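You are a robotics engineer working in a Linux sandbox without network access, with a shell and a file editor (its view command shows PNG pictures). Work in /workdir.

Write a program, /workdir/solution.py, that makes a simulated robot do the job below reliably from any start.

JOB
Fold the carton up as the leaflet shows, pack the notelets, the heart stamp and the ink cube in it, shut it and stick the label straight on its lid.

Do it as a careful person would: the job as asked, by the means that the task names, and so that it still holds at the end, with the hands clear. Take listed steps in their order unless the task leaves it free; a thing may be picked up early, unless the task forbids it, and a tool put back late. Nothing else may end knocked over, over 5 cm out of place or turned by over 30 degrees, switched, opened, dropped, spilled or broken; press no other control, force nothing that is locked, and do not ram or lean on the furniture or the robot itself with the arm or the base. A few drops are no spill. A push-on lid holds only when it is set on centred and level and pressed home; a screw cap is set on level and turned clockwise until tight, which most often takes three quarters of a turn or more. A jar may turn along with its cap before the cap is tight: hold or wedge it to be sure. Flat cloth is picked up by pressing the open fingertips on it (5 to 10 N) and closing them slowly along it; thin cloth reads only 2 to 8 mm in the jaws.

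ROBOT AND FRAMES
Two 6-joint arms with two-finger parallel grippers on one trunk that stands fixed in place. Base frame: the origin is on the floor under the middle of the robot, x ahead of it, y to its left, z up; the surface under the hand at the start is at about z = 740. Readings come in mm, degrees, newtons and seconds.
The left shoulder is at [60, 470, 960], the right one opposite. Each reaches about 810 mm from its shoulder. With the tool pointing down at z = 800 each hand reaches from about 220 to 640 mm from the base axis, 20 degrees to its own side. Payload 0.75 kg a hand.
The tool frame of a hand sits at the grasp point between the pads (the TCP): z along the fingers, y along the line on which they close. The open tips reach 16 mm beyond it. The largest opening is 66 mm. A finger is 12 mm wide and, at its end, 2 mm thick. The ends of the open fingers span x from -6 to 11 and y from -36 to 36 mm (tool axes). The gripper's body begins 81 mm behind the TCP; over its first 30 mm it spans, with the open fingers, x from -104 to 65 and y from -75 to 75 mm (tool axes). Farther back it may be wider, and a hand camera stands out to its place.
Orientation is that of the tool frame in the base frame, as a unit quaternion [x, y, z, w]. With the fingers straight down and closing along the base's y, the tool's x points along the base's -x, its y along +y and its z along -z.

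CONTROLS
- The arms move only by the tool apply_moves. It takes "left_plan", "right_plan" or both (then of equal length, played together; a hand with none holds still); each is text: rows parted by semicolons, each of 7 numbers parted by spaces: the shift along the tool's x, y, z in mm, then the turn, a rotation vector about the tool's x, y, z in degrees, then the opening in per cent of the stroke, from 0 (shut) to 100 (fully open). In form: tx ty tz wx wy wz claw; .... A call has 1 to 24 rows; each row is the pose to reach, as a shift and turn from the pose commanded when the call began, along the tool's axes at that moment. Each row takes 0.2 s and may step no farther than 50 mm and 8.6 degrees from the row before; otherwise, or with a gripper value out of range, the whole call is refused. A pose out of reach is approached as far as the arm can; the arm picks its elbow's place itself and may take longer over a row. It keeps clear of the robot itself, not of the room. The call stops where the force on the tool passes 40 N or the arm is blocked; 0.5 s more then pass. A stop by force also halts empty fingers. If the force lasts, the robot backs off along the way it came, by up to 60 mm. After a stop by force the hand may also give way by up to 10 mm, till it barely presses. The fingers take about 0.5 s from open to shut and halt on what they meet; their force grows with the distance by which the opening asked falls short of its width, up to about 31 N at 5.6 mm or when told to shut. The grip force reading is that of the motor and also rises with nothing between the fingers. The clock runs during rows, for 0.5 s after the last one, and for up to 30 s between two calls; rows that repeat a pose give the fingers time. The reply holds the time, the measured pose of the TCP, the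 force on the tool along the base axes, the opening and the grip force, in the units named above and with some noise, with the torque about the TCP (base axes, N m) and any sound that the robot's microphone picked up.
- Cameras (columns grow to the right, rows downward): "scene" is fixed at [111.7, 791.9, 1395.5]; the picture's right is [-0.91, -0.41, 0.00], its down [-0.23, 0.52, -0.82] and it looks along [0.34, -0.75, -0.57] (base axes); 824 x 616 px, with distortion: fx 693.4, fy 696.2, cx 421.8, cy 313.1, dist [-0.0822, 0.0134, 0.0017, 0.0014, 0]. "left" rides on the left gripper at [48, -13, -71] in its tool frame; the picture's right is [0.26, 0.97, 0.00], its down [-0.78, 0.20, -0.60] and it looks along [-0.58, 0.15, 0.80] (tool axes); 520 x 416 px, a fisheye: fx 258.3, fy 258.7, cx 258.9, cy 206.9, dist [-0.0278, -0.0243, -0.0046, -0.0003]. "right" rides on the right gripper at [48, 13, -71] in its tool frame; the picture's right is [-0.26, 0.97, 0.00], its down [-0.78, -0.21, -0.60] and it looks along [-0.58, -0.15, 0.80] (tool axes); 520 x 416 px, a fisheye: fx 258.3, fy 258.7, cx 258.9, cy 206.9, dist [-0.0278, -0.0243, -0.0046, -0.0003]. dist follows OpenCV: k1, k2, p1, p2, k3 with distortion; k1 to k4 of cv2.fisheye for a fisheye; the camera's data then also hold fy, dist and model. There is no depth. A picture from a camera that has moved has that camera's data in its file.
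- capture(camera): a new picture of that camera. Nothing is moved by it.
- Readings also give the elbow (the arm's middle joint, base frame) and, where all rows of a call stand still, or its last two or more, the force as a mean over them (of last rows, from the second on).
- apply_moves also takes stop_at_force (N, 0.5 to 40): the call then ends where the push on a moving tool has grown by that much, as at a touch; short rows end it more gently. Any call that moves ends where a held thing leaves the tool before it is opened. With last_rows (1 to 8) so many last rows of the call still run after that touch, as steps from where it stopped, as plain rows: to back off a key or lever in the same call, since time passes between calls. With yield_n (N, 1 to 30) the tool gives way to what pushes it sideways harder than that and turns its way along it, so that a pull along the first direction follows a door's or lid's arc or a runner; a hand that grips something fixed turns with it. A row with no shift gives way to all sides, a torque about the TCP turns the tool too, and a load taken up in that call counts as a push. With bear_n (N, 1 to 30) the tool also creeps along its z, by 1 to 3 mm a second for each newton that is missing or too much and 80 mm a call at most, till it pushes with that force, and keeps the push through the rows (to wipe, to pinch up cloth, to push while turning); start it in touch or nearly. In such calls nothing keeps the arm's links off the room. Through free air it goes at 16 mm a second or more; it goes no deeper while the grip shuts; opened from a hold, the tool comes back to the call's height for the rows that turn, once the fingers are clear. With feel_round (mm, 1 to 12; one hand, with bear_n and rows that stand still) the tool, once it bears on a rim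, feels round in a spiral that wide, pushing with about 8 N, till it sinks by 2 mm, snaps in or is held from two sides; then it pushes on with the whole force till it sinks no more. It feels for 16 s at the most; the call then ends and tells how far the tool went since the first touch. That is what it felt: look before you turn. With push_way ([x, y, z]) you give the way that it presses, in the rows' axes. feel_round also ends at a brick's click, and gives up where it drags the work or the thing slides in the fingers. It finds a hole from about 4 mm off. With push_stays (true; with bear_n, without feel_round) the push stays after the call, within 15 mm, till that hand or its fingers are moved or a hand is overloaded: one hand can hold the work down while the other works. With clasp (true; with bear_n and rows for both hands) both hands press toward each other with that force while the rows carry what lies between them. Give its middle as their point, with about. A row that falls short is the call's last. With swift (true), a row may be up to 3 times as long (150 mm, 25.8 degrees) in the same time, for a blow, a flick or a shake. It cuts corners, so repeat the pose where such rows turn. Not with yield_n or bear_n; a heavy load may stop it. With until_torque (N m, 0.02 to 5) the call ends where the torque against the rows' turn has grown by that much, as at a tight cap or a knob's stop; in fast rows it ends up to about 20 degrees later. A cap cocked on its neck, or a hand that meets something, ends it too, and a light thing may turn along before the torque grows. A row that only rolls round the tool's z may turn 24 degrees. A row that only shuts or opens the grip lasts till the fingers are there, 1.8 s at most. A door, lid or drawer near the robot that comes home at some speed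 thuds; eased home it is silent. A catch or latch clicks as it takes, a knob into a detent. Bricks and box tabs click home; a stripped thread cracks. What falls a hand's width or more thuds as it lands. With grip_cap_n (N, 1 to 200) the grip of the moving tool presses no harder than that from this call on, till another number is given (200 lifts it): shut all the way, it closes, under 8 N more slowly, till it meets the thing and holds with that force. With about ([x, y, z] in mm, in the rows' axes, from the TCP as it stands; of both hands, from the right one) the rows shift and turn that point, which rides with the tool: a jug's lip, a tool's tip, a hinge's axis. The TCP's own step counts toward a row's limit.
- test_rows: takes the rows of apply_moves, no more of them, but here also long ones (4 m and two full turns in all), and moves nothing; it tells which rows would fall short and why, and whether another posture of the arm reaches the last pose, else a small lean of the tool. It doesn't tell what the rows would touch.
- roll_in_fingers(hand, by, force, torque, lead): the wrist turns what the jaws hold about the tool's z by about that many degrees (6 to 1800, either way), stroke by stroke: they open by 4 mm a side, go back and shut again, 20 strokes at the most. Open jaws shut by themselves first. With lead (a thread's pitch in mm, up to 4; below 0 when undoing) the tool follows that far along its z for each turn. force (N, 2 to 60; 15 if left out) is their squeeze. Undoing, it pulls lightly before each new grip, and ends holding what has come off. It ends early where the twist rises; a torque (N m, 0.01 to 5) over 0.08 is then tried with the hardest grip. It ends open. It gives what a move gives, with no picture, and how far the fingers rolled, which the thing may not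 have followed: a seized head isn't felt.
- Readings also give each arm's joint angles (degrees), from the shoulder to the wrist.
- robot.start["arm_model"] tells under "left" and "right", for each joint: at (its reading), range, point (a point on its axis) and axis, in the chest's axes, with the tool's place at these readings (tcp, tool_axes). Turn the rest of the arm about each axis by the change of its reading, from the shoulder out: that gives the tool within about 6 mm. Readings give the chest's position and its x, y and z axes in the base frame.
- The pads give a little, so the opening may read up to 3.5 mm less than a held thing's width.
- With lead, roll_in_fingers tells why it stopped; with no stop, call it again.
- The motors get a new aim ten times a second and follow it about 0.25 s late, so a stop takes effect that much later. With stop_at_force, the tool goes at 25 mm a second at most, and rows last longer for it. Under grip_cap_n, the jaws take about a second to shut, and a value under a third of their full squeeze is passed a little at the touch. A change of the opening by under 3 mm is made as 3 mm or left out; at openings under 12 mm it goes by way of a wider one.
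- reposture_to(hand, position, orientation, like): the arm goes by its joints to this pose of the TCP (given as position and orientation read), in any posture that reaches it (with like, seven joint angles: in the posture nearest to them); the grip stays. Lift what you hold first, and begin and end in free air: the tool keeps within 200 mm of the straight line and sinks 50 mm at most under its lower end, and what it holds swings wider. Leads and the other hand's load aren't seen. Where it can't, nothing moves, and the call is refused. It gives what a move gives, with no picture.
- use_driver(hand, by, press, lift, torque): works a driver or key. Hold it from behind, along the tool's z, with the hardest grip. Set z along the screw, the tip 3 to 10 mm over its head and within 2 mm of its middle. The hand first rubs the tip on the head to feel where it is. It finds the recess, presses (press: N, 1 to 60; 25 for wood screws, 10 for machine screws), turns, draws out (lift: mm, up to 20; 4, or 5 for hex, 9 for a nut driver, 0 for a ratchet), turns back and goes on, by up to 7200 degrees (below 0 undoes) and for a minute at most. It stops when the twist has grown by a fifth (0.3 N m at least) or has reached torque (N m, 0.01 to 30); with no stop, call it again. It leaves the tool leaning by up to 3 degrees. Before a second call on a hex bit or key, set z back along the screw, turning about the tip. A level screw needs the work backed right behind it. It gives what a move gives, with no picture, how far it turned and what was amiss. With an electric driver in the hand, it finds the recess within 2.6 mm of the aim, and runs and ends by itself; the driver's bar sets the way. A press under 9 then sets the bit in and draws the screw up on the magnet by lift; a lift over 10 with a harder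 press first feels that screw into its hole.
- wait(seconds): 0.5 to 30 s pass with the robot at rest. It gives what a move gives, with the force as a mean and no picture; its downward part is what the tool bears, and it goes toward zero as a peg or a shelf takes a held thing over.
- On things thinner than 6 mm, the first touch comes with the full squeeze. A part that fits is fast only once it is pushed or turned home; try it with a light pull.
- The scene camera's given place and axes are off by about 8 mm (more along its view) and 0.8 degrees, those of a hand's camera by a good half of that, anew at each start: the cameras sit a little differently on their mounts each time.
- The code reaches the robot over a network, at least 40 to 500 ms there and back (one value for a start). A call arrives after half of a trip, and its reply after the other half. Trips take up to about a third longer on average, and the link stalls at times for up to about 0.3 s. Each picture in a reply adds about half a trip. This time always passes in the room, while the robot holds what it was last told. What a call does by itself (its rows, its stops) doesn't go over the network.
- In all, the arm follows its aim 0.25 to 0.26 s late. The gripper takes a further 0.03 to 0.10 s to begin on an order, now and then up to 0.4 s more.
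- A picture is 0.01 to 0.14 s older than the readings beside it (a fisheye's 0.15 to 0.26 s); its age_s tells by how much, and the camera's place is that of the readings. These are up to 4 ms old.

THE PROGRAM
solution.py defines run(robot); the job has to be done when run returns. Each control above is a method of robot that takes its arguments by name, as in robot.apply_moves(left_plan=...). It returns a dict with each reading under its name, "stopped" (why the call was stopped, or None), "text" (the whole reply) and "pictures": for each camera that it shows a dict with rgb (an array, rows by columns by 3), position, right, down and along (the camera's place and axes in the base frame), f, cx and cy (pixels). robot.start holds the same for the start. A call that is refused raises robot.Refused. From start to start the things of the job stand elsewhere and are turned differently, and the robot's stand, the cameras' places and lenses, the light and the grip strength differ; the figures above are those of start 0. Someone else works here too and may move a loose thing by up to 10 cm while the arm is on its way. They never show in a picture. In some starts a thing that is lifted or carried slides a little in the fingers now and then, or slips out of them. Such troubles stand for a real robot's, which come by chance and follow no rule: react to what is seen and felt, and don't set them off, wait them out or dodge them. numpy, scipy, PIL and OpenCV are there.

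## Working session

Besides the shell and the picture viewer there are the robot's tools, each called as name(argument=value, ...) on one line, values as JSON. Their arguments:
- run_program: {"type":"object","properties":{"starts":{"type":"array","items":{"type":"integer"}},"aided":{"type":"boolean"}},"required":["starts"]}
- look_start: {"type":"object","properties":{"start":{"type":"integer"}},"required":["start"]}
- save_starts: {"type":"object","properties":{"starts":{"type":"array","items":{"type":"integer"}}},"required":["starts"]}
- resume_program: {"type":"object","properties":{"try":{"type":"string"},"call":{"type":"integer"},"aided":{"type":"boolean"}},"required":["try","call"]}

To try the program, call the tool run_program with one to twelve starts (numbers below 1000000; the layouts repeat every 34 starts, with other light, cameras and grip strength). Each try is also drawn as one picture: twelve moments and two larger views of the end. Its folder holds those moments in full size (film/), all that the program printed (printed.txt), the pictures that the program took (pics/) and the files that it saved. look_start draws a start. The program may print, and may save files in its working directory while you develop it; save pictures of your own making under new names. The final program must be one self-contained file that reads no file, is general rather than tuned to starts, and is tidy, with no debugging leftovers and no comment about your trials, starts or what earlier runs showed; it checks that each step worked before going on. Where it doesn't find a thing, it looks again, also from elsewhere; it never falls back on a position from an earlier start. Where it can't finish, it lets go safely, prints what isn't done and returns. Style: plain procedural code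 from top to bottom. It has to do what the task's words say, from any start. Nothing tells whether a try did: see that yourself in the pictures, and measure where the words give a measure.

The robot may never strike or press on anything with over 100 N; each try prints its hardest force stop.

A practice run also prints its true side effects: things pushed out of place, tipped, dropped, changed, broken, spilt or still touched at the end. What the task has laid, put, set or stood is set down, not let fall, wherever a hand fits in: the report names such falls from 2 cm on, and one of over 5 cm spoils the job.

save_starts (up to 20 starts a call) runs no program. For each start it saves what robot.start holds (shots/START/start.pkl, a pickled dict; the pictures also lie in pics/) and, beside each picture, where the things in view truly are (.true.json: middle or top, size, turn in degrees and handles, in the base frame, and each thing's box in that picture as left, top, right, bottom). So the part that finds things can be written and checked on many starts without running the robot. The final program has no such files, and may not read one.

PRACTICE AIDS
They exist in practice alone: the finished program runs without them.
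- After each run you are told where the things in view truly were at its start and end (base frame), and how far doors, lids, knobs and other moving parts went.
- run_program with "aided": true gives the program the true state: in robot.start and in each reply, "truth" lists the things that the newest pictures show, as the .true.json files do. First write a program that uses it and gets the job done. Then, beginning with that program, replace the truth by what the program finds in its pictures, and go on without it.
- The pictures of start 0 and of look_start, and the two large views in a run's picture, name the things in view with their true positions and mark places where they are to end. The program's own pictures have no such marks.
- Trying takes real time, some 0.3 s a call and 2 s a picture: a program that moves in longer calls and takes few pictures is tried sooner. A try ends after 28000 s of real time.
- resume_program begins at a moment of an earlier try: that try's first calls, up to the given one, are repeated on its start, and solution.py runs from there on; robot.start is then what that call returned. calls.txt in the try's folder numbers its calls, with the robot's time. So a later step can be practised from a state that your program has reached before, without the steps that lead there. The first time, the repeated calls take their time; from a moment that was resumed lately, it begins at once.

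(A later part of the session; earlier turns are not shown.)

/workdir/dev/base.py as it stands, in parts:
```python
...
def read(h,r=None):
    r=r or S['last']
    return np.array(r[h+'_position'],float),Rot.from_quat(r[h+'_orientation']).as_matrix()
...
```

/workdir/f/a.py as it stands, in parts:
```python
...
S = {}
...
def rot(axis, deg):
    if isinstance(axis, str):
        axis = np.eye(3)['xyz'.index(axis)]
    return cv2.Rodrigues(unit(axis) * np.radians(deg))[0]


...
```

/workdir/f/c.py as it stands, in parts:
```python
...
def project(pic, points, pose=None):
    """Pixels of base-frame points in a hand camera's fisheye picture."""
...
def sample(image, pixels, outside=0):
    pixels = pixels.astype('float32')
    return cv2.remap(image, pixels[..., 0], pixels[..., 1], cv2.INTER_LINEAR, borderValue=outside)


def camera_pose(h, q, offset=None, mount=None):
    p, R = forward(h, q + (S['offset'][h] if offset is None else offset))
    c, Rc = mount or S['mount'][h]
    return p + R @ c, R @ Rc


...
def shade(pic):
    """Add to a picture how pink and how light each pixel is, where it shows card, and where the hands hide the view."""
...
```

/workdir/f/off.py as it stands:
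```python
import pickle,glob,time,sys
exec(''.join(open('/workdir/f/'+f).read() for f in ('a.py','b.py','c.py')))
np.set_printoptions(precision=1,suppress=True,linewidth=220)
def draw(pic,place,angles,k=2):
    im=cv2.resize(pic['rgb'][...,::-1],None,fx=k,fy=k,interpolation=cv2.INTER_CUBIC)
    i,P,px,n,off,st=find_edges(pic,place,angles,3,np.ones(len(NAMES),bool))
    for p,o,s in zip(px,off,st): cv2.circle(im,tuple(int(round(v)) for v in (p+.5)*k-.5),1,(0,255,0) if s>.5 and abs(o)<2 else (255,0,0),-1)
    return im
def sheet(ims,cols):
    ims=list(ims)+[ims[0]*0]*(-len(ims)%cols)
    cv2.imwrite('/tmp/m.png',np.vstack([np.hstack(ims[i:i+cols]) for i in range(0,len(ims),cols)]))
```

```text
truly, at the start (base frame, mm): carton middle [312.0, -17.0, 741.0], turned -61.0 degrees; notelets middle [337.0, -389.0, 755.0], turned -8.0 degrees; carton inside top [316.0, -15.0, 742.0], turned -61.0 degrees; heart stamp middle [365.0, -303.0, 758.0], turned -19.0 degrees; ink cube middle [367.0, -222.0, 757.0], turned -6.0 degrees; label middle [384.0, 374.0, 815.0], turned -121.0 degrees; gift box parts board middle [354.0, -306.0, 744.0], turned -12.0 degrees; carton left outer wall middle [263.0, 71.0, 741.0], turned to 0.0 degrees (shut 90.0, open 0.0); carton left wall top middle [249.0, 95.0, 741.0], turned to -0.0 degrees (shut 90.0, open 0.0); carton left back ear middle [327.0, 98.0, 741.0], turned to 0.0 degrees (shut 90.0, open 0.0); carton left front ear middle [206.0, 30.0, 741.0], turned to -0.0 degrees (shut 90.0, open 0.0); carton back wall middle [374.0, 18.0, 741.0], turned to -0.1 degrees (shut 90.0, open 0.0); carton front wall middle [251.0, -52.0, 741.0], turned to 0.1 degrees (shut 90.0, open 0.0); carton right inner wall middle [388.0, -152.0, 741.0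], turned to -0.0 degrees (shut 90.0, open 0.0); carton left inner wall middle [236.0, 118.0, 741.0], turned to -0.0 degrees (shut 90.0, open 0.0); carton left lid wing middle [394.0, 127.0, 741.0], turned to -0.0 degrees (shut 90.0, open 0.0)
truly, at the end (base frame, mm): carton middle [312.0, -17.0, 741.0], turned -61.0 degrees; notelets middle [337.0, -389.0, 755.0], turned -8.0 degrees; carton inside top [316.0, -15.0, 742.0], turned -61.0 degrees; heart stamp middle [365.0, -303.0, 758.0], turned -19.0 degrees; ink cube middle [367.0, -222.0, 757.0], turned -6.0 degrees; label middle [384.0, 374.0, 815.0], turned -121.0 degrees; carton right inner wall middle [388.0, -152.0, 741.0], turned to -0.0 degrees (shut 90.0, open 0.0); gift box parts board middle [354.0, -306.0, 744.0], turned -12.0 degrees; carton right wall top middle [375.0, -129.0, 741.0], turned to -0.0 degrees (shut 90.0, open 0.0); carton right front ear middle [298.0, -132.0, 741.0], turned to 0.0 degrees (shut 90.0, open 0.0); carton right outer wall middle [362.0, -105.0, 741.0], turned to -0.1 degrees (shut 90.0, open 0.0); carton right back ear middle [418.0, -64.0, 741.0], turned to -0.0 degrees (shut 90.0, open 0.0); carton front wall middle [251.0, -52.0, 741.0], turned to 0.1 degrees (shut 90.0, open 0.0); carton right lid wing middle [478.0, -22.0, 741.0], turned to -0.0 degrees (shut 90.0, open 0.0); carton back wall middle [374.0, 18.0, 741.0], turned to -0.1 degrees (shut 90.0, open 0.0); label feeder middle [425.0, 349.0, 777.0], turned -121.0 degrees
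truly, parts that move: carton left outer wall turns from 90 (shut) to 0 (open) degrees: 0 at the start, 0 to 0 on the way, 0 at the end; carton left wall top turns from 90 (shut) to 0 (open) degrees: -0 at the start, -0 to -0 on the way, -0 at the end; carton left back ear turns from 90 (shut) to 0 (open) degrees: 0 at the start, 0 to 0 on the way, 0 at the end; carton left front ear turns from 90 (shut) to 0 (open) degrees: -0 at the start, -0 to -0 on the way, -0 at the end; carton back wall turns from 90 (shut) to 0 (open) degrees: -0.1 at the start, -0.1 to -0.1 on the way, -0.1 at the end; carton front wall turns from 90 (shut) to 0 (open) degrees: 0.1 at the start, 0.1 to 0.1 on the way, 0.1 at the end; carton right inner wall turns from 90 (shut) to 0 (open) degrees: -0 at the start, -0 to -0 on the way, -0 at the end; carton left inner wall turns from 90 (shut) to 0 (open) degrees: -0 at the start, -0 to -0 on the way, -0 at the end
['rs0', 'ls0', 'ls1', 'ls2', 'ls3', 'rs1', 'rs2', 'rs3'] [-7.7 -2.4 -0.2]

start 3: the program ran to its end; ended at 68 s after 44 calls; force stops 0; side effects: none; picture: runs/063_start3/film.png
truly, at the start (base frame, mm): carton middle [303.0, -58.0, 741.0], turned -113.0 degrees; notelets middle [409.0, -346.0, 755.0], turned -75.0 degrees; carton inside top [307.0, -59.0, 742.0], turned -113.0 degrees; heart stamp middle [499.0, -338.0, 757.0], turned -86.0 degrees; ink cube middle [575.0, -308.0, 755.0], turned -73.0 degrees; label middle [349.0, 261.0, 815.0], turned -70.0 degrees; carton left wall top middle [353.0, 60.0, 741.0], turned to -0.0 degrees (shut 90.0, open 0.0); carton left inner wall middle [364.0, 85.0, 741.0], turned to -0.0 degrees (shut 90.0, open 0.0); carton left outer wall middle [343.0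, 35.0, 741.0], turned to -0.0 degrees (shut 90.0, open 0.0); carton left front ear middle [276.0, 55.0, 741.0], turned to -0.0 degrees (shut 90.0, open 0.0); carton left back ear middle [403.0, 1.0, 741.0], turned to 0.0 degrees (shut 90.0, open 0.0); carton front wall middle [238.0, -30.0, 741.0], turned to 0.0 degrees (shut 90.0, open 0.0); carton back wall middle [368.0, -85.0, 741.0], turned to -0.0 degrees (shut 90.0, open 0.0); carton left lid wing middle [467.0, -34.0, 741.0], turned to 0.0 degrees (shut 90.0, open 0.0); label feeder middle [394.0, 277.0, 777.0], turned -70.0 degrees; carton lid middle [433.0, -113.0, 741.0], turned to -0.0 degrees (shut 90.0, open 0.0)
truly, at the end (base frame, mm): carton middle [303.0, -58.0, 741.0], turned -113.0 degrees; notelets middle [409.0, -346.0, 755.0], turned -75.0 degrees; carton inside top [307.0, -59.0, 742.0], turned -113.0 degrees; heart stamp middle [499.0, -338.0, 757.0], turned -86.0 degrees; ink cube middle [575.0, -308.0, 755.0], turned -73.0 degrees; label middle [349.0, 261.0, 815.0], turned -70.0 degrees; gift box parts board middle [493.0, -329.0, 743.0], turned -79.0 degrees; carton tuck flap middle [494.0, -139.0, 741.0], turned to -0.0 degrees (shut 90.0, open 0.0); carton right lid wing middle [400.0, -192.0, 741.0], turned to 0.0 degrees (shut 90.0, open 0.0); carton lid middle [433.0, -113.0, 741.0], turned to -0.0 degrees (shut 90.0, open 0.0); label feeder middle [394.0, 277.0, 777.0], turned -70.0 degrees; carton right back ear middle [330.0, -170.0, 741.0], turned to 0.0 degrees (shut 90.0, open 0.0); carton left lid wing middle [467.0, -34.0, 741.0], turned to 0.0 degrees (shut 90.0, open 0.0); carton back wall middle [368.0, -85.0, 741.0], turned to -0.0 degrees (shut 90.0, open 0.0); gift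 box leaflet middle [656.0, 20.0, 873.0], turned -85.0 degrees; carton right wall top middle [253.0, -176.0, 741.0], turned to -0.0 degrees (shut 90.0, open 0.0)
truly, parts that move: carton left wall top turns from 90 (shut) to 0 (open) degrees: -0 at the start, -0 to -0 on the way, -0 at the end; carton left inner wall turns from 90 (shut) to 0 (open) degrees: -0 at the start, -0 to -0 on the way, -0 at the end; carton left outer wall turns from 90 (shut) to 0 (open) degrees: -0 at the start, -0 to -0 on the way, -0 at the end; carton left front ear turns from 90 (shut) to 0 (open) degrees: -0 at the start, -0 to -0 on the way, -0 at the end; carton left back ear turns from 90 (shut) to 0 (open) degrees: 0 at the start, 0 to 0 on the way, 0 at the end; carton front wall turns from 90 (shut) to 0 (open) degrees: 0 at the start, 0 to 0 on the way, 0 at the end; carton back wall turns from 90 (shut) to 0 (open) degrees: -0 at the start, -0 to -0 on the way, -0 at the end; carton left lid wing turns from 90 (shut) to 0 (open) degrees: 0 at the start, 0 to 0 on the way, 0 at the end
['rs0', 'ls0', 'ls1', 'ls2', 'ls3', 'rs1', 'rs2', 'rs3'] [-6.7  3.5  0.2]

start 13: the program ran to its end; ended at 86 s after 44 calls; force stops 0; side effects: none; picture: runs/063_start13/film.png
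truly, at the start (base frame, mm): carton middle [366.0, -27.0, 741.0], turned -68.0 degrees; notelets middle [302.0, -222.0, 757.0], turned -169.0 degrees; carton inside top [369.0, -26.0, 742.0], turned -68.0 degrees; heart stamp middle [303.0, -312.0, 758.0], turned -180.0 degrees; ink cube middle [328.0, -389.0, 756.0], turned -167.0 degrees; label middle [346.0, 416.0, 815.0], turned -120.0 degrees; carton left outer wall middle [328.0, 66.0, 741.0], turned to -0.0 degrees (shut 90.0, open 0.0); carton left wall top middle [318.0, 92.0, 741.0], turned to -0.0 degrees (shut 90.0, open 0.0); carton left back ear middle [396.0, 84.0, 741.0], turned to 0.0 degrees (shut 90.0, open 0.0); carton left inner wall middle [308.0, 116.0, 741.0], turned to -0.0 degrees (shut 90.0, open 0.0); carton left front ear middle [267.0, 33.0, 741.0], turned to -0.0 degrees (shut 90.0, open 0.0); carton back wall middle [432.0, -1.0, 741.0], turned to 0.0 degrees (shut 90.0, open 0.0); carton left lid wing middle [466.0, 105.0, 741.0], turned to 0.0 degrees (shut 90.0, open 0.0); carton right inner wall middle [423.0, -171.0, 741.0], turned to -0.0 degrees (shut 90.0, open 0.0); gift box parts board middle [312.0, -306.0, 744.0], turned -173.0 degrees; carton front wall middle [300.0, -54.0, 741.0], turned to -0.0 degrees (shut 90.0, open 0.0)
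truly, at the end (base frame, mm): carton middle [366.0, -27.0, 741.0], turned -68.0 degrees; notelets middle [302.0, -222.0, 757.0], turned -169.0 degrees; carton inside top [369.0, -26.0, 742.0], turned -68.0 degrees; heart stamp middle [303.0, -312.0, 758.0], turned -180.0 degrees; ink cube middle [328.0, -389.0, 756.0], turned -167.0 degrees; label middle [346.0, 416.0, 815.0], turned -120.0 degrees; gift box parts board middle [312.0, -306.0, 744.0], turned -173.0 degrees; carton right inner wall middle [423.0, -171.0, 741.0], turned to -0.0 degrees (shut 90.0, open 0.0); carton right front ear middle [336.0, -139.0, 741.0], turned to -0.1 degrees (shut 90.0, open 0.0); carton right wall top middle [413.0, -147.0, 741.0], turned to -0.0 degrees (shut 90.0, open 0.0); label feeder middle [387.0, 392.0, 777.0], turned -120.0 degrees; carton right outer wall middle [403.0, -121.0, 741.0], turned to -0.0 degrees (shut 90.0, open 0.0); carton front wall middle [300.0, -54.0, 741.0], turned to -0.0 degrees (shut 90.0, open 0.0); carton right back ear middle [464.0, -88.0, 741.0], turned to -0.0 degrees (shut 90.0, open 0.0); carton left inner wall middle [308.0, 116.0, 741.0], turned to -0.0 degrees (shut 90.0, open 0.0); carton left wall top middle [318.0, 92.0, 741.0], turned to -0.0 degrees (shut 90.0, open 0.0)
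truly, parts that move: carton left outer wall turns from 90 (shut) to 0 (open) degrees: -0 at the start, -0 to -0 on the way, -0 at the end; carton left wall top turns from 90 (shut) to 0 (open) degrees: -0 at the start, -0 to -0 on the way, -0 at the end; carton left back ear turns from 90 (shut) to 0 (open) degrees: 0 at the start, 0 to 0 on the way, 0 at the end; carton left inner wall turns from 90 (shut) to 0 (open) degrees: -0 at the start, -0 to -0 on the way, -0 at the end; carton left front ear turns from 90 (shut) to 0 (open) degrees: -0 at the start, -0 to -0 on the way, -0 at the end; carton back wall turns from 90 (shut) to 0 (open) degrees: 0 at the start, 0 to 0 on the way, 0 at the end; carton left lid wing turns from 90 (shut) to 0 (open) degrees: 0 at the start, 0 to 0 on the way, 0 at the end; carton right inner wall turns from 90 (shut) to 0 (open) degrees: -0 at the start, -0 to -0 on the way, -0 at the end
['rs0', 'ls0', 'ls1', 'ls2', 'ls3', 'rs1', 'rs2', 'rs3'] [-3.3  5.2  0.3]

start 30: the program ran to its end; ended at 68 s after 44 calls; force stops 0; side effects: none; picture: runs/063_start30/film.png
truly, at the start (base frame, mm): carton middle [259.0, 106.0, 741.0], turned -78.0 degrees; notelets middle [563.0, -322.0, 755.0], turned 78.0 degrees; carton inside top [263.0, 107.0, 742.0], turned -78.0 degrees; heart stamp middle [479.0, -287.0, 757.0], turned 67.0 degrees; ink cube middle [398.0, -280.0, 755.0], turned 80.0 degrees; label middle [345.0, 430.0, 815.0], turned -100.0 degrees; carton right inner wall middle [292.0, -45.0, 741.0], turned to -0.0 degrees (shut 90.0, open 0.0); carton right wall top middle [286.0, -19.0, 741.0], turned to -0.0 degrees (shut 90.0, open 0.0); carton right outer wall middle [281.0, 8.0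, 741.0], turned to -0.0 degrees (shut 90.0, open 0.0); carton right back ear middle [346.0, 30.0, 741.0], turned to 0.0 degrees (shut 90.0, open 0.0); carton right front ear middle [211.0, 1.0, 741.0], turned to -0.0 degrees (shut 90.0, open 0.0); carton back wall middle [328.0, 121.0, 741.0], turned to -0.0 degrees (shut 90.0, open 0.0); carton lid middle [397.0, 136.0, 741.0], turned to -0.0 degrees (shut 90.0, open 0.0); carton left back ear middle [307.0, 212.0, 741.0], turned to 0.0 degrees (shut 90.0, open 0.0); carton right lid wing middle [416.0, 53.0, 741.0], turned to 0.0 degrees (shut 90.0, open 0.0); carton left lid wing middle [379.0, 220.0, 741.0], turned to 0.0 degrees (shut 90.0, open 0.0)
truly, at the end (base frame, mm): carton middle [259.0, 106.0, 741.0], turned -78.0 degrees; notelets middle [563.0, -322.0, 755.0], turned 78.0 degrees; carton inside top [263.0, 107.0, 742.0], turned -78.0 degrees; heart stamp middle [479.0, -287.0, 757.0], turned 67.0 degrees; ink cube middle [398.0, -280.0, 755.0], turned 80.0 degrees; label middle [345.0, 430.0, 815.0], turned -100.0 degrees; gift box parts board middle [481.0, -298.0, 743.0], turned 74.0 degrees; carton right inner wall middle [292.0, -45.0, 741.0], turned to -0.0 degrees (shut 90.0, open 0.0); label feeder middle [393.0, 421.0, 777.0], turned -100.0 degrees; carton right wall top middle [286.0, -19.0, 741.0], turned to -0.0 degrees (shut 90.0, open 0.0); carton left lid wing middle [379.0, 220.0, 741.0], turned to 0.0 degrees (shut 90.0, open 0.0); carton right outer wall middle [281.0, 8.0, 741.0], turned to -0.0 degrees (shut 90.0, open 0.0); carton left back ear middle [307.0, 212.0, 741.0], turned to 0.0 degrees (shut 90.0, open 0.0); carton right back ear middle [346.0, 30.0, 741.0], turned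 to 0.0 degrees (shut 90.0, open 0.0); carton left inner wall middle [226.0, 258.0, 741.0], turned to -0.0 degrees (shut 90.0, open 0.0); carton left wall top middle [232.0, 231.0, 741.0], turned to -0.0 degrees (shut 90.0, open 0.0)
truly, parts that move: carton right inner wall turns from 90 (shut) to 0 (open) degrees: -0 at the start, -0 to -0 on the way, -0 at the end; carton right wall top turns from 90 (shut) to 0 (open) degrees: -0 at the start, -0 to -0 on the way, -0 at the end; carton right outer wall turns from 90 (shut) to 0 (open) degrees: -0 at the start, -0 to -0 on the way, -0 at the end; carton right back ear turns from 90 (shut) to 0 (open) degrees: 0 at the start, 0 to 0 on the way, 0 at the end; carton right front ear turns from 90 (shut) to 0 (open) degrees: -0 at the start, -0 to -0 on the way, -0 at the end; carton back wall turns from 90 (shut) to 0 (open) degrees: -0 at the start, -0 to -0 on the way, -0 at the end; carton lid turns from 90 (shut) to 0 (open) degrees: -0 at the start, -0 to -0 on the way, -0 at the end; carton left back ear turns from 90 (shut) to 0 (open) degrees: 0 at the start, 0 to 0 on the way, 0 at the end
['rs0', 'ls0', 'ls1', 'ls2', 'ls3', 'rs1', 'rs2', 'rs3'] [-6.3  1.5  0.6]

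start 18: the program ran to its end; ended at 67 s after 44 calls; force stops 0; side effects: none; picture: runs/063_start18/film.png
truly, at the start (base frame, mm): carton middle [399.0, 33.0, 741.0], turned -63.0 degrees; notelets middle [564.0, -333.0, 755.0], turned 11.0 degrees; carton inside top [402.0, 35.0, 742.0], turned -63.0 degrees; heart stamp middle [562.0, -243.0, 758.0], turned 0.0 degrees; ink cube middle [537.0, -166.0, 757.0], turned 13.0 degrees; label middle [427.0, 368.0, 815.0], turned -75.0 degrees; carton left outer wall middle [353.0, 123.0, 741.0], turned to -0.0 degrees (shut 90.0, open 0.0); carton left wall top middle [340.0, 147.0, 741.0], turned to 0.0 degrees (shut 90.0, open 0.0); carton left inner wall middle [328.0, 171.0, 741.0], turned to 0.0 degrees (shut 90.0, open 0.0); carton left front ear middle [295.0, 84.0, 741.0], turned to -0.0 degrees (shut 90.0, open 0.0); carton left back ear middle [418.0, 147.0, 741.0], turned to -0.0 degrees (shut 90.0, open 0.0); carton front wall middle [336.0, 1.0, 741.0], turned to 0.0 degrees (shut 90.0, open 0.0); carton back wall middle [462.0, 65.0, 741.0], turned to 0.0 degrees (shut 90.0, open 0.0); carton left lid wing middle [486.0, 174.0, 741.0], turned to -0.0 degrees (shut 90.0, open 0.0); carton lid middle [524.0, 97.0, 741.0], turned to -0.0 degrees (shut 90.0, open 0.0); carton right front ear middle [379.0, -81.0, 741.0], turned to -0.0 degrees (shut 90.0, open 0.0)
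truly, at the end (base frame, mm): carton middle [399.0, 33.0, 741.0], turned -63.0 degrees; notelets middle [564.0, -333.0, 755.0], turned 11.0 degrees; carton inside top [402.0, 35.0, 742.0], turned -63.0 degrees; heart stamp middle [562.0, -243.0, 758.0], turned 0.0 degrees; ink cube middle [537.0, -166.0, 757.0], turned 13.0 degrees; label middle [427.0, 368.0, 815.0], turned -75.0 degrees; carton right inner wall middle [469.0, -105.0, 741.0], turned to -0.1 degrees (shut 90.0, open 0.0); gift box parts board middle [553.0, -249.0, 744.0], turned 7.0 degrees; carton right wall top middle [457.0, -81.0, 741.0], turned to -0.1 degrees (shut 90.0, open 0.0); carton right outer wall middle [445.0, -57.0, 741.0], turned to 0.1 degrees (shut 90.0, open 0.0); carton right back ear middle [503.0, -18.0, 741.0], turned to -0.0 degrees (shut 90.0, open 0.0); carton right front ear middle [379.0, -81.0, 741.0], turned to -0.0 degrees (shut 90.0, open 0.0); carton right lid wing middle [564.0, 21.0, 741.0], turned to 0.0 degrees (shut 90.0, open 0.0); carton back wall middle [462.0, 65.0, 741.0], turned to 0.0 degrees (shut 90.0, open 0.0); carton front wall middle [336.0, 1.0, 741.0], turned to 0.0 degrees (shut 90.0, open 0.0); carton lid middle [524.0, 97.0, 741.0], turned to -0.0 degrees (shut 90.0, open 0.0)
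truly, parts that move: carton left outer wall turns from 90 (shut) to 0 (open) degrees: -0 at the start, -0 to -0 on the way, -0 at the end; carton left wall top turns from 90 (shut) to 0 (open) degrees: 0 at the start, 0 to 0 on the way, 0 at the end; carton left inner wall turns from 90 (shut) to 0 (open) degrees: 0 at the start, 0 to 0 on the way, 0 at the end; carton left front ear turns from 90 (shut) to 0 (open) degrees: -0 at the start, -0 to -0 on the way, -0 at the end; carton left back ear turns from 90 (shut) to 0 (open) degrees: -0 at the start, -0 to -0 on the way, -0 at the end; carton front wall turns from 90 (shut) to 0 (open) degrees: 0 at the start, 0 to 0 on the way, 0 at the end; carton back wall turns from 90 (shut) to 0 (open) degrees: 0 at the start, 0 to 0 on the way, 0 at the end; carton left lid wing turns from 90 (shut) to 0 (open) degrees: -0 at the start, -0 to -0 on the way, -0 at the end
['rs0', 'ls0', 'ls1', 'ls2', 'ls3', 'rs1', 'rs2', 'rs3'] [-5.5  1.   0.6]

start 5: the program ran to its end; ended at 64 s after 44 calls; force stops 0; side effects: none; picture: runs/063_start5/film.png
truly, at the start (base frame, mm): carton middle [313.0, -90.0, 741.0], turned -58.0 degrees; notelets middle [290.0, -366.0, 755.0], turned -97.0 degrees; carton inside top [317.0, -88.0, 742.0], turned -58.0 degrees; heart stamp middle [376.0, -393.0, 757.0], turned -108.0 degrees; ink cube middle [458.0, -393.0, 755.0], turned -95.0 degrees; label middle [315.0, 208.0, 815.0], turned -99.0 degrees; gift box parts board middle [373.0, -382.0, 743.0], turned -101.0 degrees; carton left outer wall middle [260.0, -4.0, 741.0], turned to -0.0 degrees (shut 90.0, open 0.0); carton left wall top middle [246.0, 19.0, 741.0], turned to -0.0 degrees (shut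 90.0, open 0.0); carton left back ear middle [323.0, 25.0, 741.0], turned to 0.0 degrees (shut 90.0, open 0.0); carton left inner wall middle [232.0, 42.0, 741.0], turned to -0.0 degrees (shut 90.0, open 0.0); carton left front ear middle [206.0, -47.0, 741.0], turned to -0.0 degrees (shut 90.0, open 0.0); carton back wall middle [374.0, -53.0, 741.0], turned to -0.0 degrees (shut 90.0, open 0.0); carton front wall middle [253.0, -127.0, 741.0], turned to 0.0 degrees (shut 90.0, open 0.0); carton left lid wing middle [389.0, 58.0, 741.0], turned to 0.0 degrees (shut 90.0, open 0.0); carton lid middle [433.0, -16.0, 741.0], turned to -0.0 degrees (shut 90.0, open 0.0)
truly, at the end (base frame, mm): carton middle [313.0, -90.0, 741.0], turned -58.0 degrees; notelets middle [290.0, -366.0, 755.0], turned -97.0 degrees; carton inside top [317.0, -88.0, 742.0], turned -58.0 degrees; heart stamp middle [376.0, -393.0, 757.0], turned -108.0 degrees; ink cube middle [458.0, -393.0, 755.0], turned -95.0 degrees; label middle [315.0, 208.0, 815.0], turned -99.0 degrees; gift box parts board middle [373.0, -382.0, 743.0], turned -101.0 degrees; carton right inner wall middle [395.0, -222.0, 741.0], turned to -0.0 degrees (shut 90.0, open 0.0); carton right wall top middle [381.0, -199.0, 741.0], turned to -0.0 degrees (shut 90.0, open 0.0); carton right outer wall middle [367.0, -176.0, 741.0], turned to -0.0 degrees (shut 90.0, open 0.0); carton right front ear middle [303.0, -206.0, 741.0], turned to -0.0 degrees (shut 90.0, open 0.0); carton right back ear middle [421.0, -133.0, 741.0], turned to 0.0 degrees (shut 90.0, open 0.0); label feeder middle [362.0, 200.0, 777.0], turned -99.0 degrees; carton right lid wing middle [479.0, -88.0, 741.0], turned to 0.0 degrees (shut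 90.0, open 0.0); carton front wall middle [253.0, -127.0, 741.0], turned to 0.0 degrees (shut 90.0, open 0.0); carton back wall middle [374.0, -53.0, 741.0], turned to -0.0 degrees (shut 90.0, open 0.0)
truly, parts that move: carton left outer wall turns from 90 (shut) to 0 (open) degrees: -0 at the start, -0 to -0 on the way, -0 at the end; carton left wall top turns from 90 (shut) to 0 (open) degrees: -0 at the start, -0 to -0 on the way, -0 at the end; carton left back ear turns from 90 (shut) to 0 (open) degrees: 0 at the start, 0 to 0 on the way, 0 at the end; carton left inner wall turns from 90 (shut) to 0 (open) degrees: -0 at the start, -0 to -0 on the way, -0 at the end; carton left front ear turns from 90 (shut) to 0 (open) degrees: -0 at the start, -0 to -0 on the way, -0 at the end; carton back wall turns from 90 (shut) to 0 (open) degrees: -0 at the start, -0 to -0 on the way, -0 at the end; carton front wall turns from 90 (shut) to 0 (open) degrees: 0 at the start, 0 to 0 on the way, 0 at the end; carton left lid wing turns from 90 (shut) to 0 (open) degrees: 0 at the start, 0 to 0 on the way, 0 at the end
['rs0', 'ls0', 'ls1', 'ls2', 'ls3', 'rs1', 'rs2', 'rs3'] [ 0.5 -1.8 -1.1]

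start 21: the program ran to its end; ended at 71 s after 44 calls; force stops 0; side effects: none; picture: runs/063_start21/film.png
truly, at the start (base frame, mm): carton middle [347.0, 53.0, 741.0], turned -103.0 degrees; notelets middle [422.0, -402.0, 755.0], turned -22.0 degrees; carton inside top [351.0, 52.0, 742.0], turned -103.0 degrees; heart stamp middle [470.0, -325.0, 757.0], turned -33.0 degrees; ink cube middle [492.0, -247.0, 755.0], turned -20.0 degrees; label middle [438.0, 456.0, 815.0], turned -95.0 degrees; carton front wall middle [278.0, 69.0, 741.0], turned to 0.0 degrees (shut 90.0, open 0.0); carton left outer wall middle [370.0, 152.0, 741.0], turned to -0.0 degrees (shut 90.0, open 0.0); carton back wall middle [416.0, 37.0, 741.0], turned to -0.0 degrees (shut 90.0, open 0.0); carton left front ear middle [301.0, 159.0, 741.0], turned to -0.0 degrees (shut 90.0, open 0.0); carton left wall top middle [376.0, 178.0, 741.0], turned to -0.0 degrees (shut 90.0, open 0.0); carton left back ear middle [436.0, 128.0, 741.0], turned to 0.0 degrees (shut 90.0, open 0.0); carton right inner wall middle [312.0, -98.0, 741.0], turned to -0.0 degrees (shut 90.0, open 0.0); carton left inner wall middle [382.0, 204.0, 741.0], turned to -0.0 degrees (shut 90.0, open 0.0); carton right outer wall middle [324.0, -45.0, 741.0], turned to -0.0 degrees (shut 90.0, open 0.0); carton right front ear middle [259.0, -22.0, 741.0], turned to -0.0 degrees (shut 90.0, open 0.0)
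truly, at the end (base frame, mm): carton middle [347.0, 53.0, 741.0], turned -103.0 degrees; notelets middle [422.0, -402.0, 755.0], turned -22.0 degrees; carton inside top [351.0, 52.0, 742.0], turned -103.0 degrees; heart stamp middle [470.0, -325.0, 757.0], turned -33.0 degrees; ink cube middle [492.0, -247.0, 755.0], turned -20.0 degrees; label middle [438.0, 456.0, 815.0], turned -95.0 degrees; gift box parts board middle [459.0, -325.0, 743.0], turned -26.0 degrees; carton right lid wing middle [466.0, -62.0, 741.0], turned to 0.0 degrees (shut 90.0, open 0.0); carton right back ear middle [394.0, -53.0, 741.0], turned to 0.0 degrees (shut 90.0, open 0.0); carton right inner wall middle [312.0, -98.0, 741.0], turned to -0.0 degrees (shut 90.0, open 0.0); carton right wall top middle [318.0, -72.0, 741.0], turned to -0.0 degrees (shut 90.0, open 0.0); carton right outer wall middle [324.0, -45.0, 741.0], turned to -0.0 degrees (shut 90.0, open 0.0); carton tuck flap middle [549.0, 7.0, 741.0], turned to -0.0 degrees (shut 90.0, open 0.0); carton lid middle [484.0, 22.0, 741.0], turned to -0.0 degrees (shut 90.0, open 0.0); carton back wall middle [416.0, 37.0, 741.0], turned to -0.0 degrees (shut 90.0, open 0.0); carton right front ear middle [259.0, -22.0, 741.0], turned to -0.0 degrees (shut 90.0, open 0.0)
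truly, parts that move: carton front wall turns from 90 (shut) to 0 (open) degrees: 0 at the start, 0 to 0 on the way, 0 at the end; carton left outer wall turns from 90 (shut) to 0 (open) degrees: -0 at the start, -0 to -0 on the way, -0 at the end; carton back wall turns from 90 (shut) to 0 (open) degrees: -0 at the start, -0 to -0 on the way, -0 at the end; carton left front ear turns from 90 (shut) to 0 (open) degrees: -0 at the start, -0 to -0 on the way, -0 at the end; carton left wall top turns from 90 (shut) to 0 (open) degrees: -0 at the start, -0 to -0 on the way, -0 at the end; carton left back ear turns from 90 (shut) to 0 (open) degrees: 0 at the start, 0 to 0 on the way, 0 at the end; carton right inner wall turns from 90 (shut) to 0 (open) degrees: -0 at the start, -0 to -0 on the way, -0 at the end; carton left inner wall turns from 90 (shut) to 0 (open) degrees: -0 at the start, -0 to -0 on the way, -0 at the end
['rs0', 'ls0', 'ls1', 'ls2', 'ls3', 'rs1', 'rs2', 'rs3'] [-2.9  3.5  0.4]

start 7: the program ran to its end; ended at 74 s after 44 calls; force stops 0; side effects: none; picture: runs/063_start7/film.png
truly, at the start (base frame, mm): carton middle [284.0, 89.0, 741.0], turned -101.0 degrees; notelets middle [341.0, -352.0, 755.0], turned -62.0 degrees; carton inside top [288.0, 88.0, 742.0], turned -101.0 degrees; heart stamp middle [427.0, -325.0, 757.0], turned -73.0 degrees; ink cube middle [495.0, -279.0, 755.0], turned -60.0 degrees; label middle [342.0, 361.0, 815.0], turned -101.0 degrees; gift box parts board middle [419.0, -318.0, 743.0], turned -66.0 degrees; carton right lid wing middle [407.0, -23.0, 741.0], turned to 0.0 degrees (shut 90.0, open 0.0); carton right inner wall middle [254.0, -63.0, 741.0], turned to -0.0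 degrees (shut 90.0, open 0.0); carton right outer wall middle [265.0, -10.0, 741.0], turned to -0.0 degrees (shut 90.0, open 0.0); carton back wall middle [354.0, 75.0, 741.0], turned to -0.0 degrees (shut 90.0, open 0.0); carton right back ear middle [334.0, -16.0, 741.0], turned to 0.0 degrees (shut 90.0, open 0.0); carton front wall middle [215.0, 103.0, 741.0], turned to 0.0 degrees (shut 90.0, open 0.0); carton right wall top middle [260.0, -37.0, 741.0], turned to -0.0 degrees (shut 90.0, open 0.0); carton right front ear middle [198.0, 11.0, 741.0], turned to -0.0 degrees (shut 90.0, open 0.0); carton left outer wall middle [304.0, 188.0, 741.0], turned to -0.0 degrees (shut 90.0, open 0.0)
truly, at the end (base frame, mm): carton middle [284.0, 89.0, 741.0], turned -101.0 degrees; notelets middle [341.0, -352.0, 755.0], turned -62.0 degrees; carton inside top [288.0, 88.0, 742.0], turned -101.0 degrees; heart stamp middle [427.0, -325.0, 757.0], turned -73.0 degrees; ink cube middle [495.0, -279.0, 755.0], turned -60.0 degrees; label middle [342.0, 361.0, 815.0], turned -101.0 degrees; gift box parts board middle [419.0, -318.0, 743.0], turned -66.0 degrees; label feeder middle [389.0, 352.0, 777.0], turned -101.0 degrees; carton right lid wing middle [407.0, -23.0, 741.0], turned to 0.0 degrees (shut 90.0, open 0.0); carton right back ear middle [334.0, -16.0, 741.0], turned to 0.0 degrees (shut 90.0, open 0.0); carton left inner wall middle [314.0, 241.0, 741.0], turned to -0.0 degrees (shut 90.0, open 0.0); carton left wall top middle [309.0, 215.0, 741.0], turned to -0.0 degrees (shut 90.0, open 0.0); carton right inner wall middle [254.0, -63.0, 741.0], turned to -0.0 degrees (shut 90.0, open 0.0); carton left outer wall middle [304.0, 188.0, 741.0], turned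 to -0.0 degrees (shut 90.0, open 0.0); carton left back ear middle [370.0, 167.0, 741.0], turned to 0.0 degrees (shut 90.0, open 0.0); carton right wall top middle [260.0, -37.0, 741.0], turned to -0.0 degrees (shut 90.0, open 0.0)
truly, parts that move: carton right lid wing turns from 90 (shut) to 0 (open) degrees: 0 at the start, 0 to 0 on the way, 0 at the end; carton right inner wall turns from 90 (shut) to 0 (open) degrees: -0 at the start, -0 to -0 on the way, -0 at the end; carton right outer wall turns from 90 (shut) to 0 (open) degrees: -0 at the start, -0 to -0 on the way, -0 at the end; carton back wall turns from 90 (shut) to 0 (open) degrees: -0 at the start, -0 to -0 on the way, -0 at the end; carton right back ear turns from 90 (shut) to 0 (open) degrees: 0 at the start, 0 to 0 on the way, 0 at the end; carton front wall turns from 90 (shut) to 0 (open) degrees: 0 at the start, 0 to 0 on the way, 0 at the end; carton right wall top turns from 90 (shut) to 0 (open) degrees: -0 at the start, -0 to -0 on the way, -0 at the end; carton right front ear turns from 90 (shut) to 0 (open) degrees: -0 at the start, -0 to -0 on the way, -0 at the end
['rs0', 'ls0', 'ls1', 'ls2', 'ls3', 'rs1', 'rs2', 'rs3'] [-1.8  2.4  0.3]

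start 19: the program ran to its end; ended at 63 s after 44 calls; force stops 0; side effects: none; picture: runs/063_start19/film.png
truly, at the start (base frame, mm): carton middle [275.0, 44.0, 741.0], turned -113.0 degrees; notelets middle [408.0, -317.0, 755.0], turned 140.0 degrees; carton inside top [279.0, 43.0, 742.0], turned -113.0 degrees; heart stamp middle [338.0, -374.0, 757.0], turned 129.0 degrees; ink cube middle [292.0, -442.0, 755.0], turned 142.0 degrees; label middle [349.0, 287.0, 815.0], turned -120.0 degrees; gift box parts board middle [348.0, -378.0, 743.0], turned 136.0 degrees; carton back wall middle [341.0, 17.0, 741.0], turned to -0.0 degrees (shut 90.0, open 0.0); carton lid middle [405.0, -10.0, 741.0], turned to -0.0 degrees (shut 90.0, open 0.0); carton left back ear middle [375.0, 103.0, 741.0], turned to 0.0 degrees (shut 90.0, open 0.0); carton left lid wing middle [439.0, 69.0, 741.0], turned to 0.0 degrees (shut 90.0, open 0.0); carton right back ear middle [303.0, -68.0, 741.0], turned to 0.0 degrees (shut 90.0, open 0.0); carton right lid wing middle [373.0, -89.0, 741.0], turned to 0.0 degrees (shut 90.0, open 0.0); carton left outer wall middle [314.0, 138.0, 741.0], turned to -0.0 degrees (shut 90.0, open 0.0); carton tuck flap middle [467.0, -36.0, 741.0], turned to -0.0 degrees (shut 90.0, open 0.0); carton right outer wall middle [236.0, -49.0, 741.0], turned to -0.0 degrees (shut 90.0, open 0.0)
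truly, at the end (base frame, mm): carton middle [275.0, 44.0, 741.0], turned -113.0 degrees; notelets middle [408.0, -317.0, 755.0], turned 140.0 degrees; carton inside top [279.0, 43.0, 742.0], turned -113.0 degrees; heart stamp middle [338.0, -374.0, 757.0], turned 129.0 degrees; ink cube middle [292.0, -442.0, 755.0], turned 142.0 degrees; label middle [349.0, 287.0, 815.0], turned -120.0 degrees; gift box parts board middle [348.0, -378.0, 743.0], turned 136.0 degrees; label feeder middle [391.0, 263.0, 777.0], turned -120.0 degrees; carton left inner wall middle [335.0, 187.0, 741.0], turned to -0.0 degrees (shut 90.0, open 0.0); carton left wall top middle [325.0, 163.0, 741.0], turned to -0.0 degrees (shut 90.0, open 0.0); carton left outer wall middle [314.0, 138.0, 741.0], turned to -0.0 degrees (shut 90.0, open 0.0); carton left front ear middle [247.0, 157.0, 741.0], turned to -0.0 degrees (shut 90.0, open 0.0); carton right inner wall middle [215.0, -99.0, 741.0], turned to -0.0 degrees (shut 90.0, open 0.0); carton left back ear middle [375.0, 103.0, 741.0], turned to 0.0 degrees (shut 90.0, open 0.0); carton right lid wing middle [373.0, -89.0, 741.0], turned to 0.0 degrees (shut 90.0, open 0.0); carton right wall top middle [226.0, -74.0, 741.0], turned to -0.0 degrees (shut 90.0, open 0.0)
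truly, parts that move: carton back wall turns from 90 (shut) to 0 (open) degrees: -0 at the start, -0 to -0 on the way, -0 at the end; carton lid turns from 90 (shut) to 0 (open) degrees: -0 at the start, -0 to -0 on the way, -0 at the end; carton left back ear turns from 90 (shut) to 0 (open) degrees: 0 at the start, 0 to 0 on the way, 0 at the end; carton left lid wing turns from 90 (shut) to 0 (open) degrees: 0 at the start, 0 to 0 on the way, 0 at the end; carton right back ear turns from 90 (shut) to 0 (open) degrees: 0 at the start, 0 to 0 on the way, 0 at the end; carton right lid wing turns from 90 (shut) to 0 (open) degrees: 0 at the start, 0 to 0 on the way, 0 at the end; carton left outer wall turns from 90 (shut) to 0 (open) degrees: -0 at the start, -0 to -0 on the way, -0 at the end; carton tuck flap turns from 90 (shut) to 0 (open) degrees: -0 at the start, -0 to -0 on the way, -0 at the end
['rs0', 'ls0', 'ls1', 'ls2', 'ls3', 'rs1', 'rs2', 'rs3'] [-3.8  2.8  0.7]
```

```bash
cd /workdir/f; cat >> off.py <<'E'
STARTS=[26,22,31,8,3,13,30,18,5,21,7,19]
def load(n,run='063'):
    d=pickle.load(open(f'/workdir/runs/{run}_start{n}/survey.pkl','rb'));S.update(d['S']);P={}
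    for p in d['pics']:
        p['pose']=camera_pose(p['hand'],p['q']);P[p['hand'][0]+p['tag']]=shade(p)
    return P,d['truth']
E
python3 - <<'E'
exec(open('/workdir/f/off.py').read())
P,T=load(26);Q,_=load(22)
ims=[P[k]['rgb'][...,::-1] for k in ('ls0','ls1','rs1','rs0','llabel','llabel2','rnotelets','rink cube')]+[Q[k]['rgb'][...,::-1] for k in ('ls0','ls1','rs1','rs0','llabel','llabel2','rheart stamp','rink cube')]
sheet([cv2.resize(i,None,fx=.8,fy=.8) for i in ims],4)
E
```

```text
(no output)
```

View /tmp/m.png

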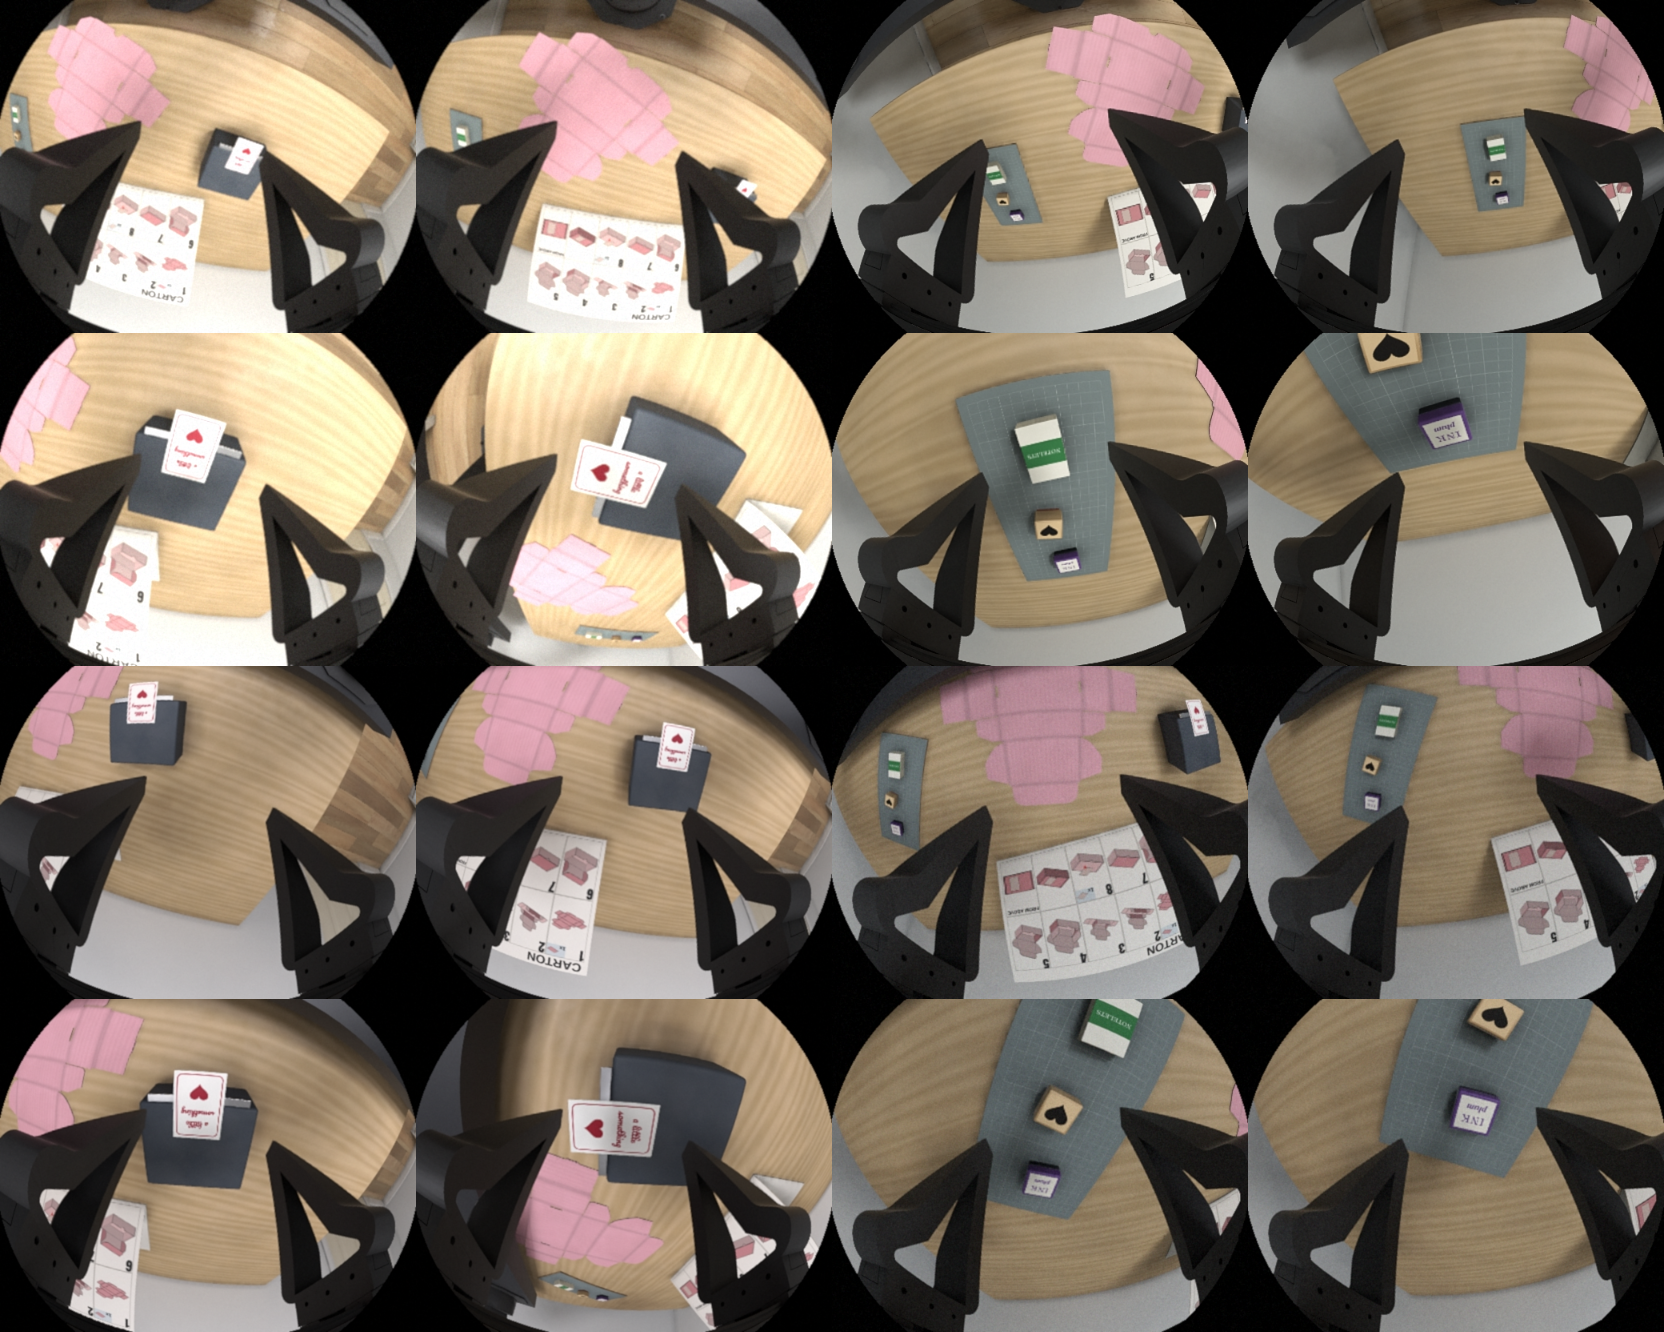

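```bash
cd /workdir/f; python3 - <<'E'
exec(open('/workdir/f/off.py').read())
ims=[]
for n in (22,8,30,5):
    P,T=load(n)
    for k,key in (('notelets','rnotelets'),('heart stamp','rheart stamp'),('ink cube','rink cube'),('label','llabel')):
        t=T[k];u,v=np.meshgrid(np.arange(-45,45,.25),np.arange(45,-45,-.25));X=np.stack([u,v,0*u],-1)@rot('z',t['yaw']).T+[*t['centre'][:2],t['foot_top_z'][1]]
        im=sample(P[key]['rgb'],project(P[key],X))[...,::-1].copy();im[::40,::4]=(0,255,255);im[::4,::40]=(0,255,255);ims.append(im)
        print(k,t['size'],t['foot_top_z'],end='; ')
    print()
sheet(ims[:12],4)
for n in STARTS:
    P,T=load(n);print(n,[(k[:14],T[k]['centre'],T[k]['yaw'],T[k]['size']) for k in T if 'leaf' in k])
print(T['label feeder'],T['gift box parts board'])
E
```

```text
notelets [36.0, 56.0, 18.0] [746.0, 764.0]; heart stamp [30.0, 30.0, 22.0] [746.0, 768.0]; ink cube [34.0, 34.0, 19.0] [746.0, 765.0]; label [48.0, 70.0, 0.0] [815.0, 816.0]; 
notelets [36.0, 56.0, 18.0] [746.0, 765.0]; heart stamp [30.0, 30.0, 22.0] [747.0, 769.0]; ink cube [34.0, 34.0, 19.0] [747.0, 767.0]; label [48.0, 70.0, 0.0] [815.0, 816.0]; 
notelets [36.0, 56.0, 18.0] [746.0, 764.0]; heart stamp [30.0, 30.0, 22.0] [746.0, 768.0]; ink cube [34.0, 34.0, 19.0] [746.0, 765.0]; label [48.0, 70.0, 0.0] [815.0, 816.0]; 
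notelets [36.0, 56.0, 18.0] [746.0, 764.0]; heart stamp [30.0, 30.0, 22.0] [746.0, 768.0]; ink cube [34.0, 34.0, 19.0] [746.0, 765.0]; label [48.0, 70.0, 0.0] [815.0, 816.0]; 
26 []
22 []
31 []
8 []
3 [('gift box leafl', [656.0, 20.0, 873.0], -85.0, [420.0, 193.0, 265.0])]
13 []
30 []
18 []
5 []
21 []
7 []
19 [('gift box leafl', [638.0, -110.0, 873.0], -96.0, [420.0, 193.0, 265.0])]
{'name': 'label feeder', 'centre': [391.0, 263.0, 777.0], 'size': [120.0, 118.0, 75.0], 'yaw': -120.0, 'tilt': 0, 'foot_top_z': [740.0, 815.0]} {'name': 'gift box parts board', 'centre': [348.0, -378.0, 743.0], 'size': [140.0, 300.0, 6.0], 'yaw': 136.0, 'tilt': 0, 'foot_top_z': [740.0, 746.0]}
```

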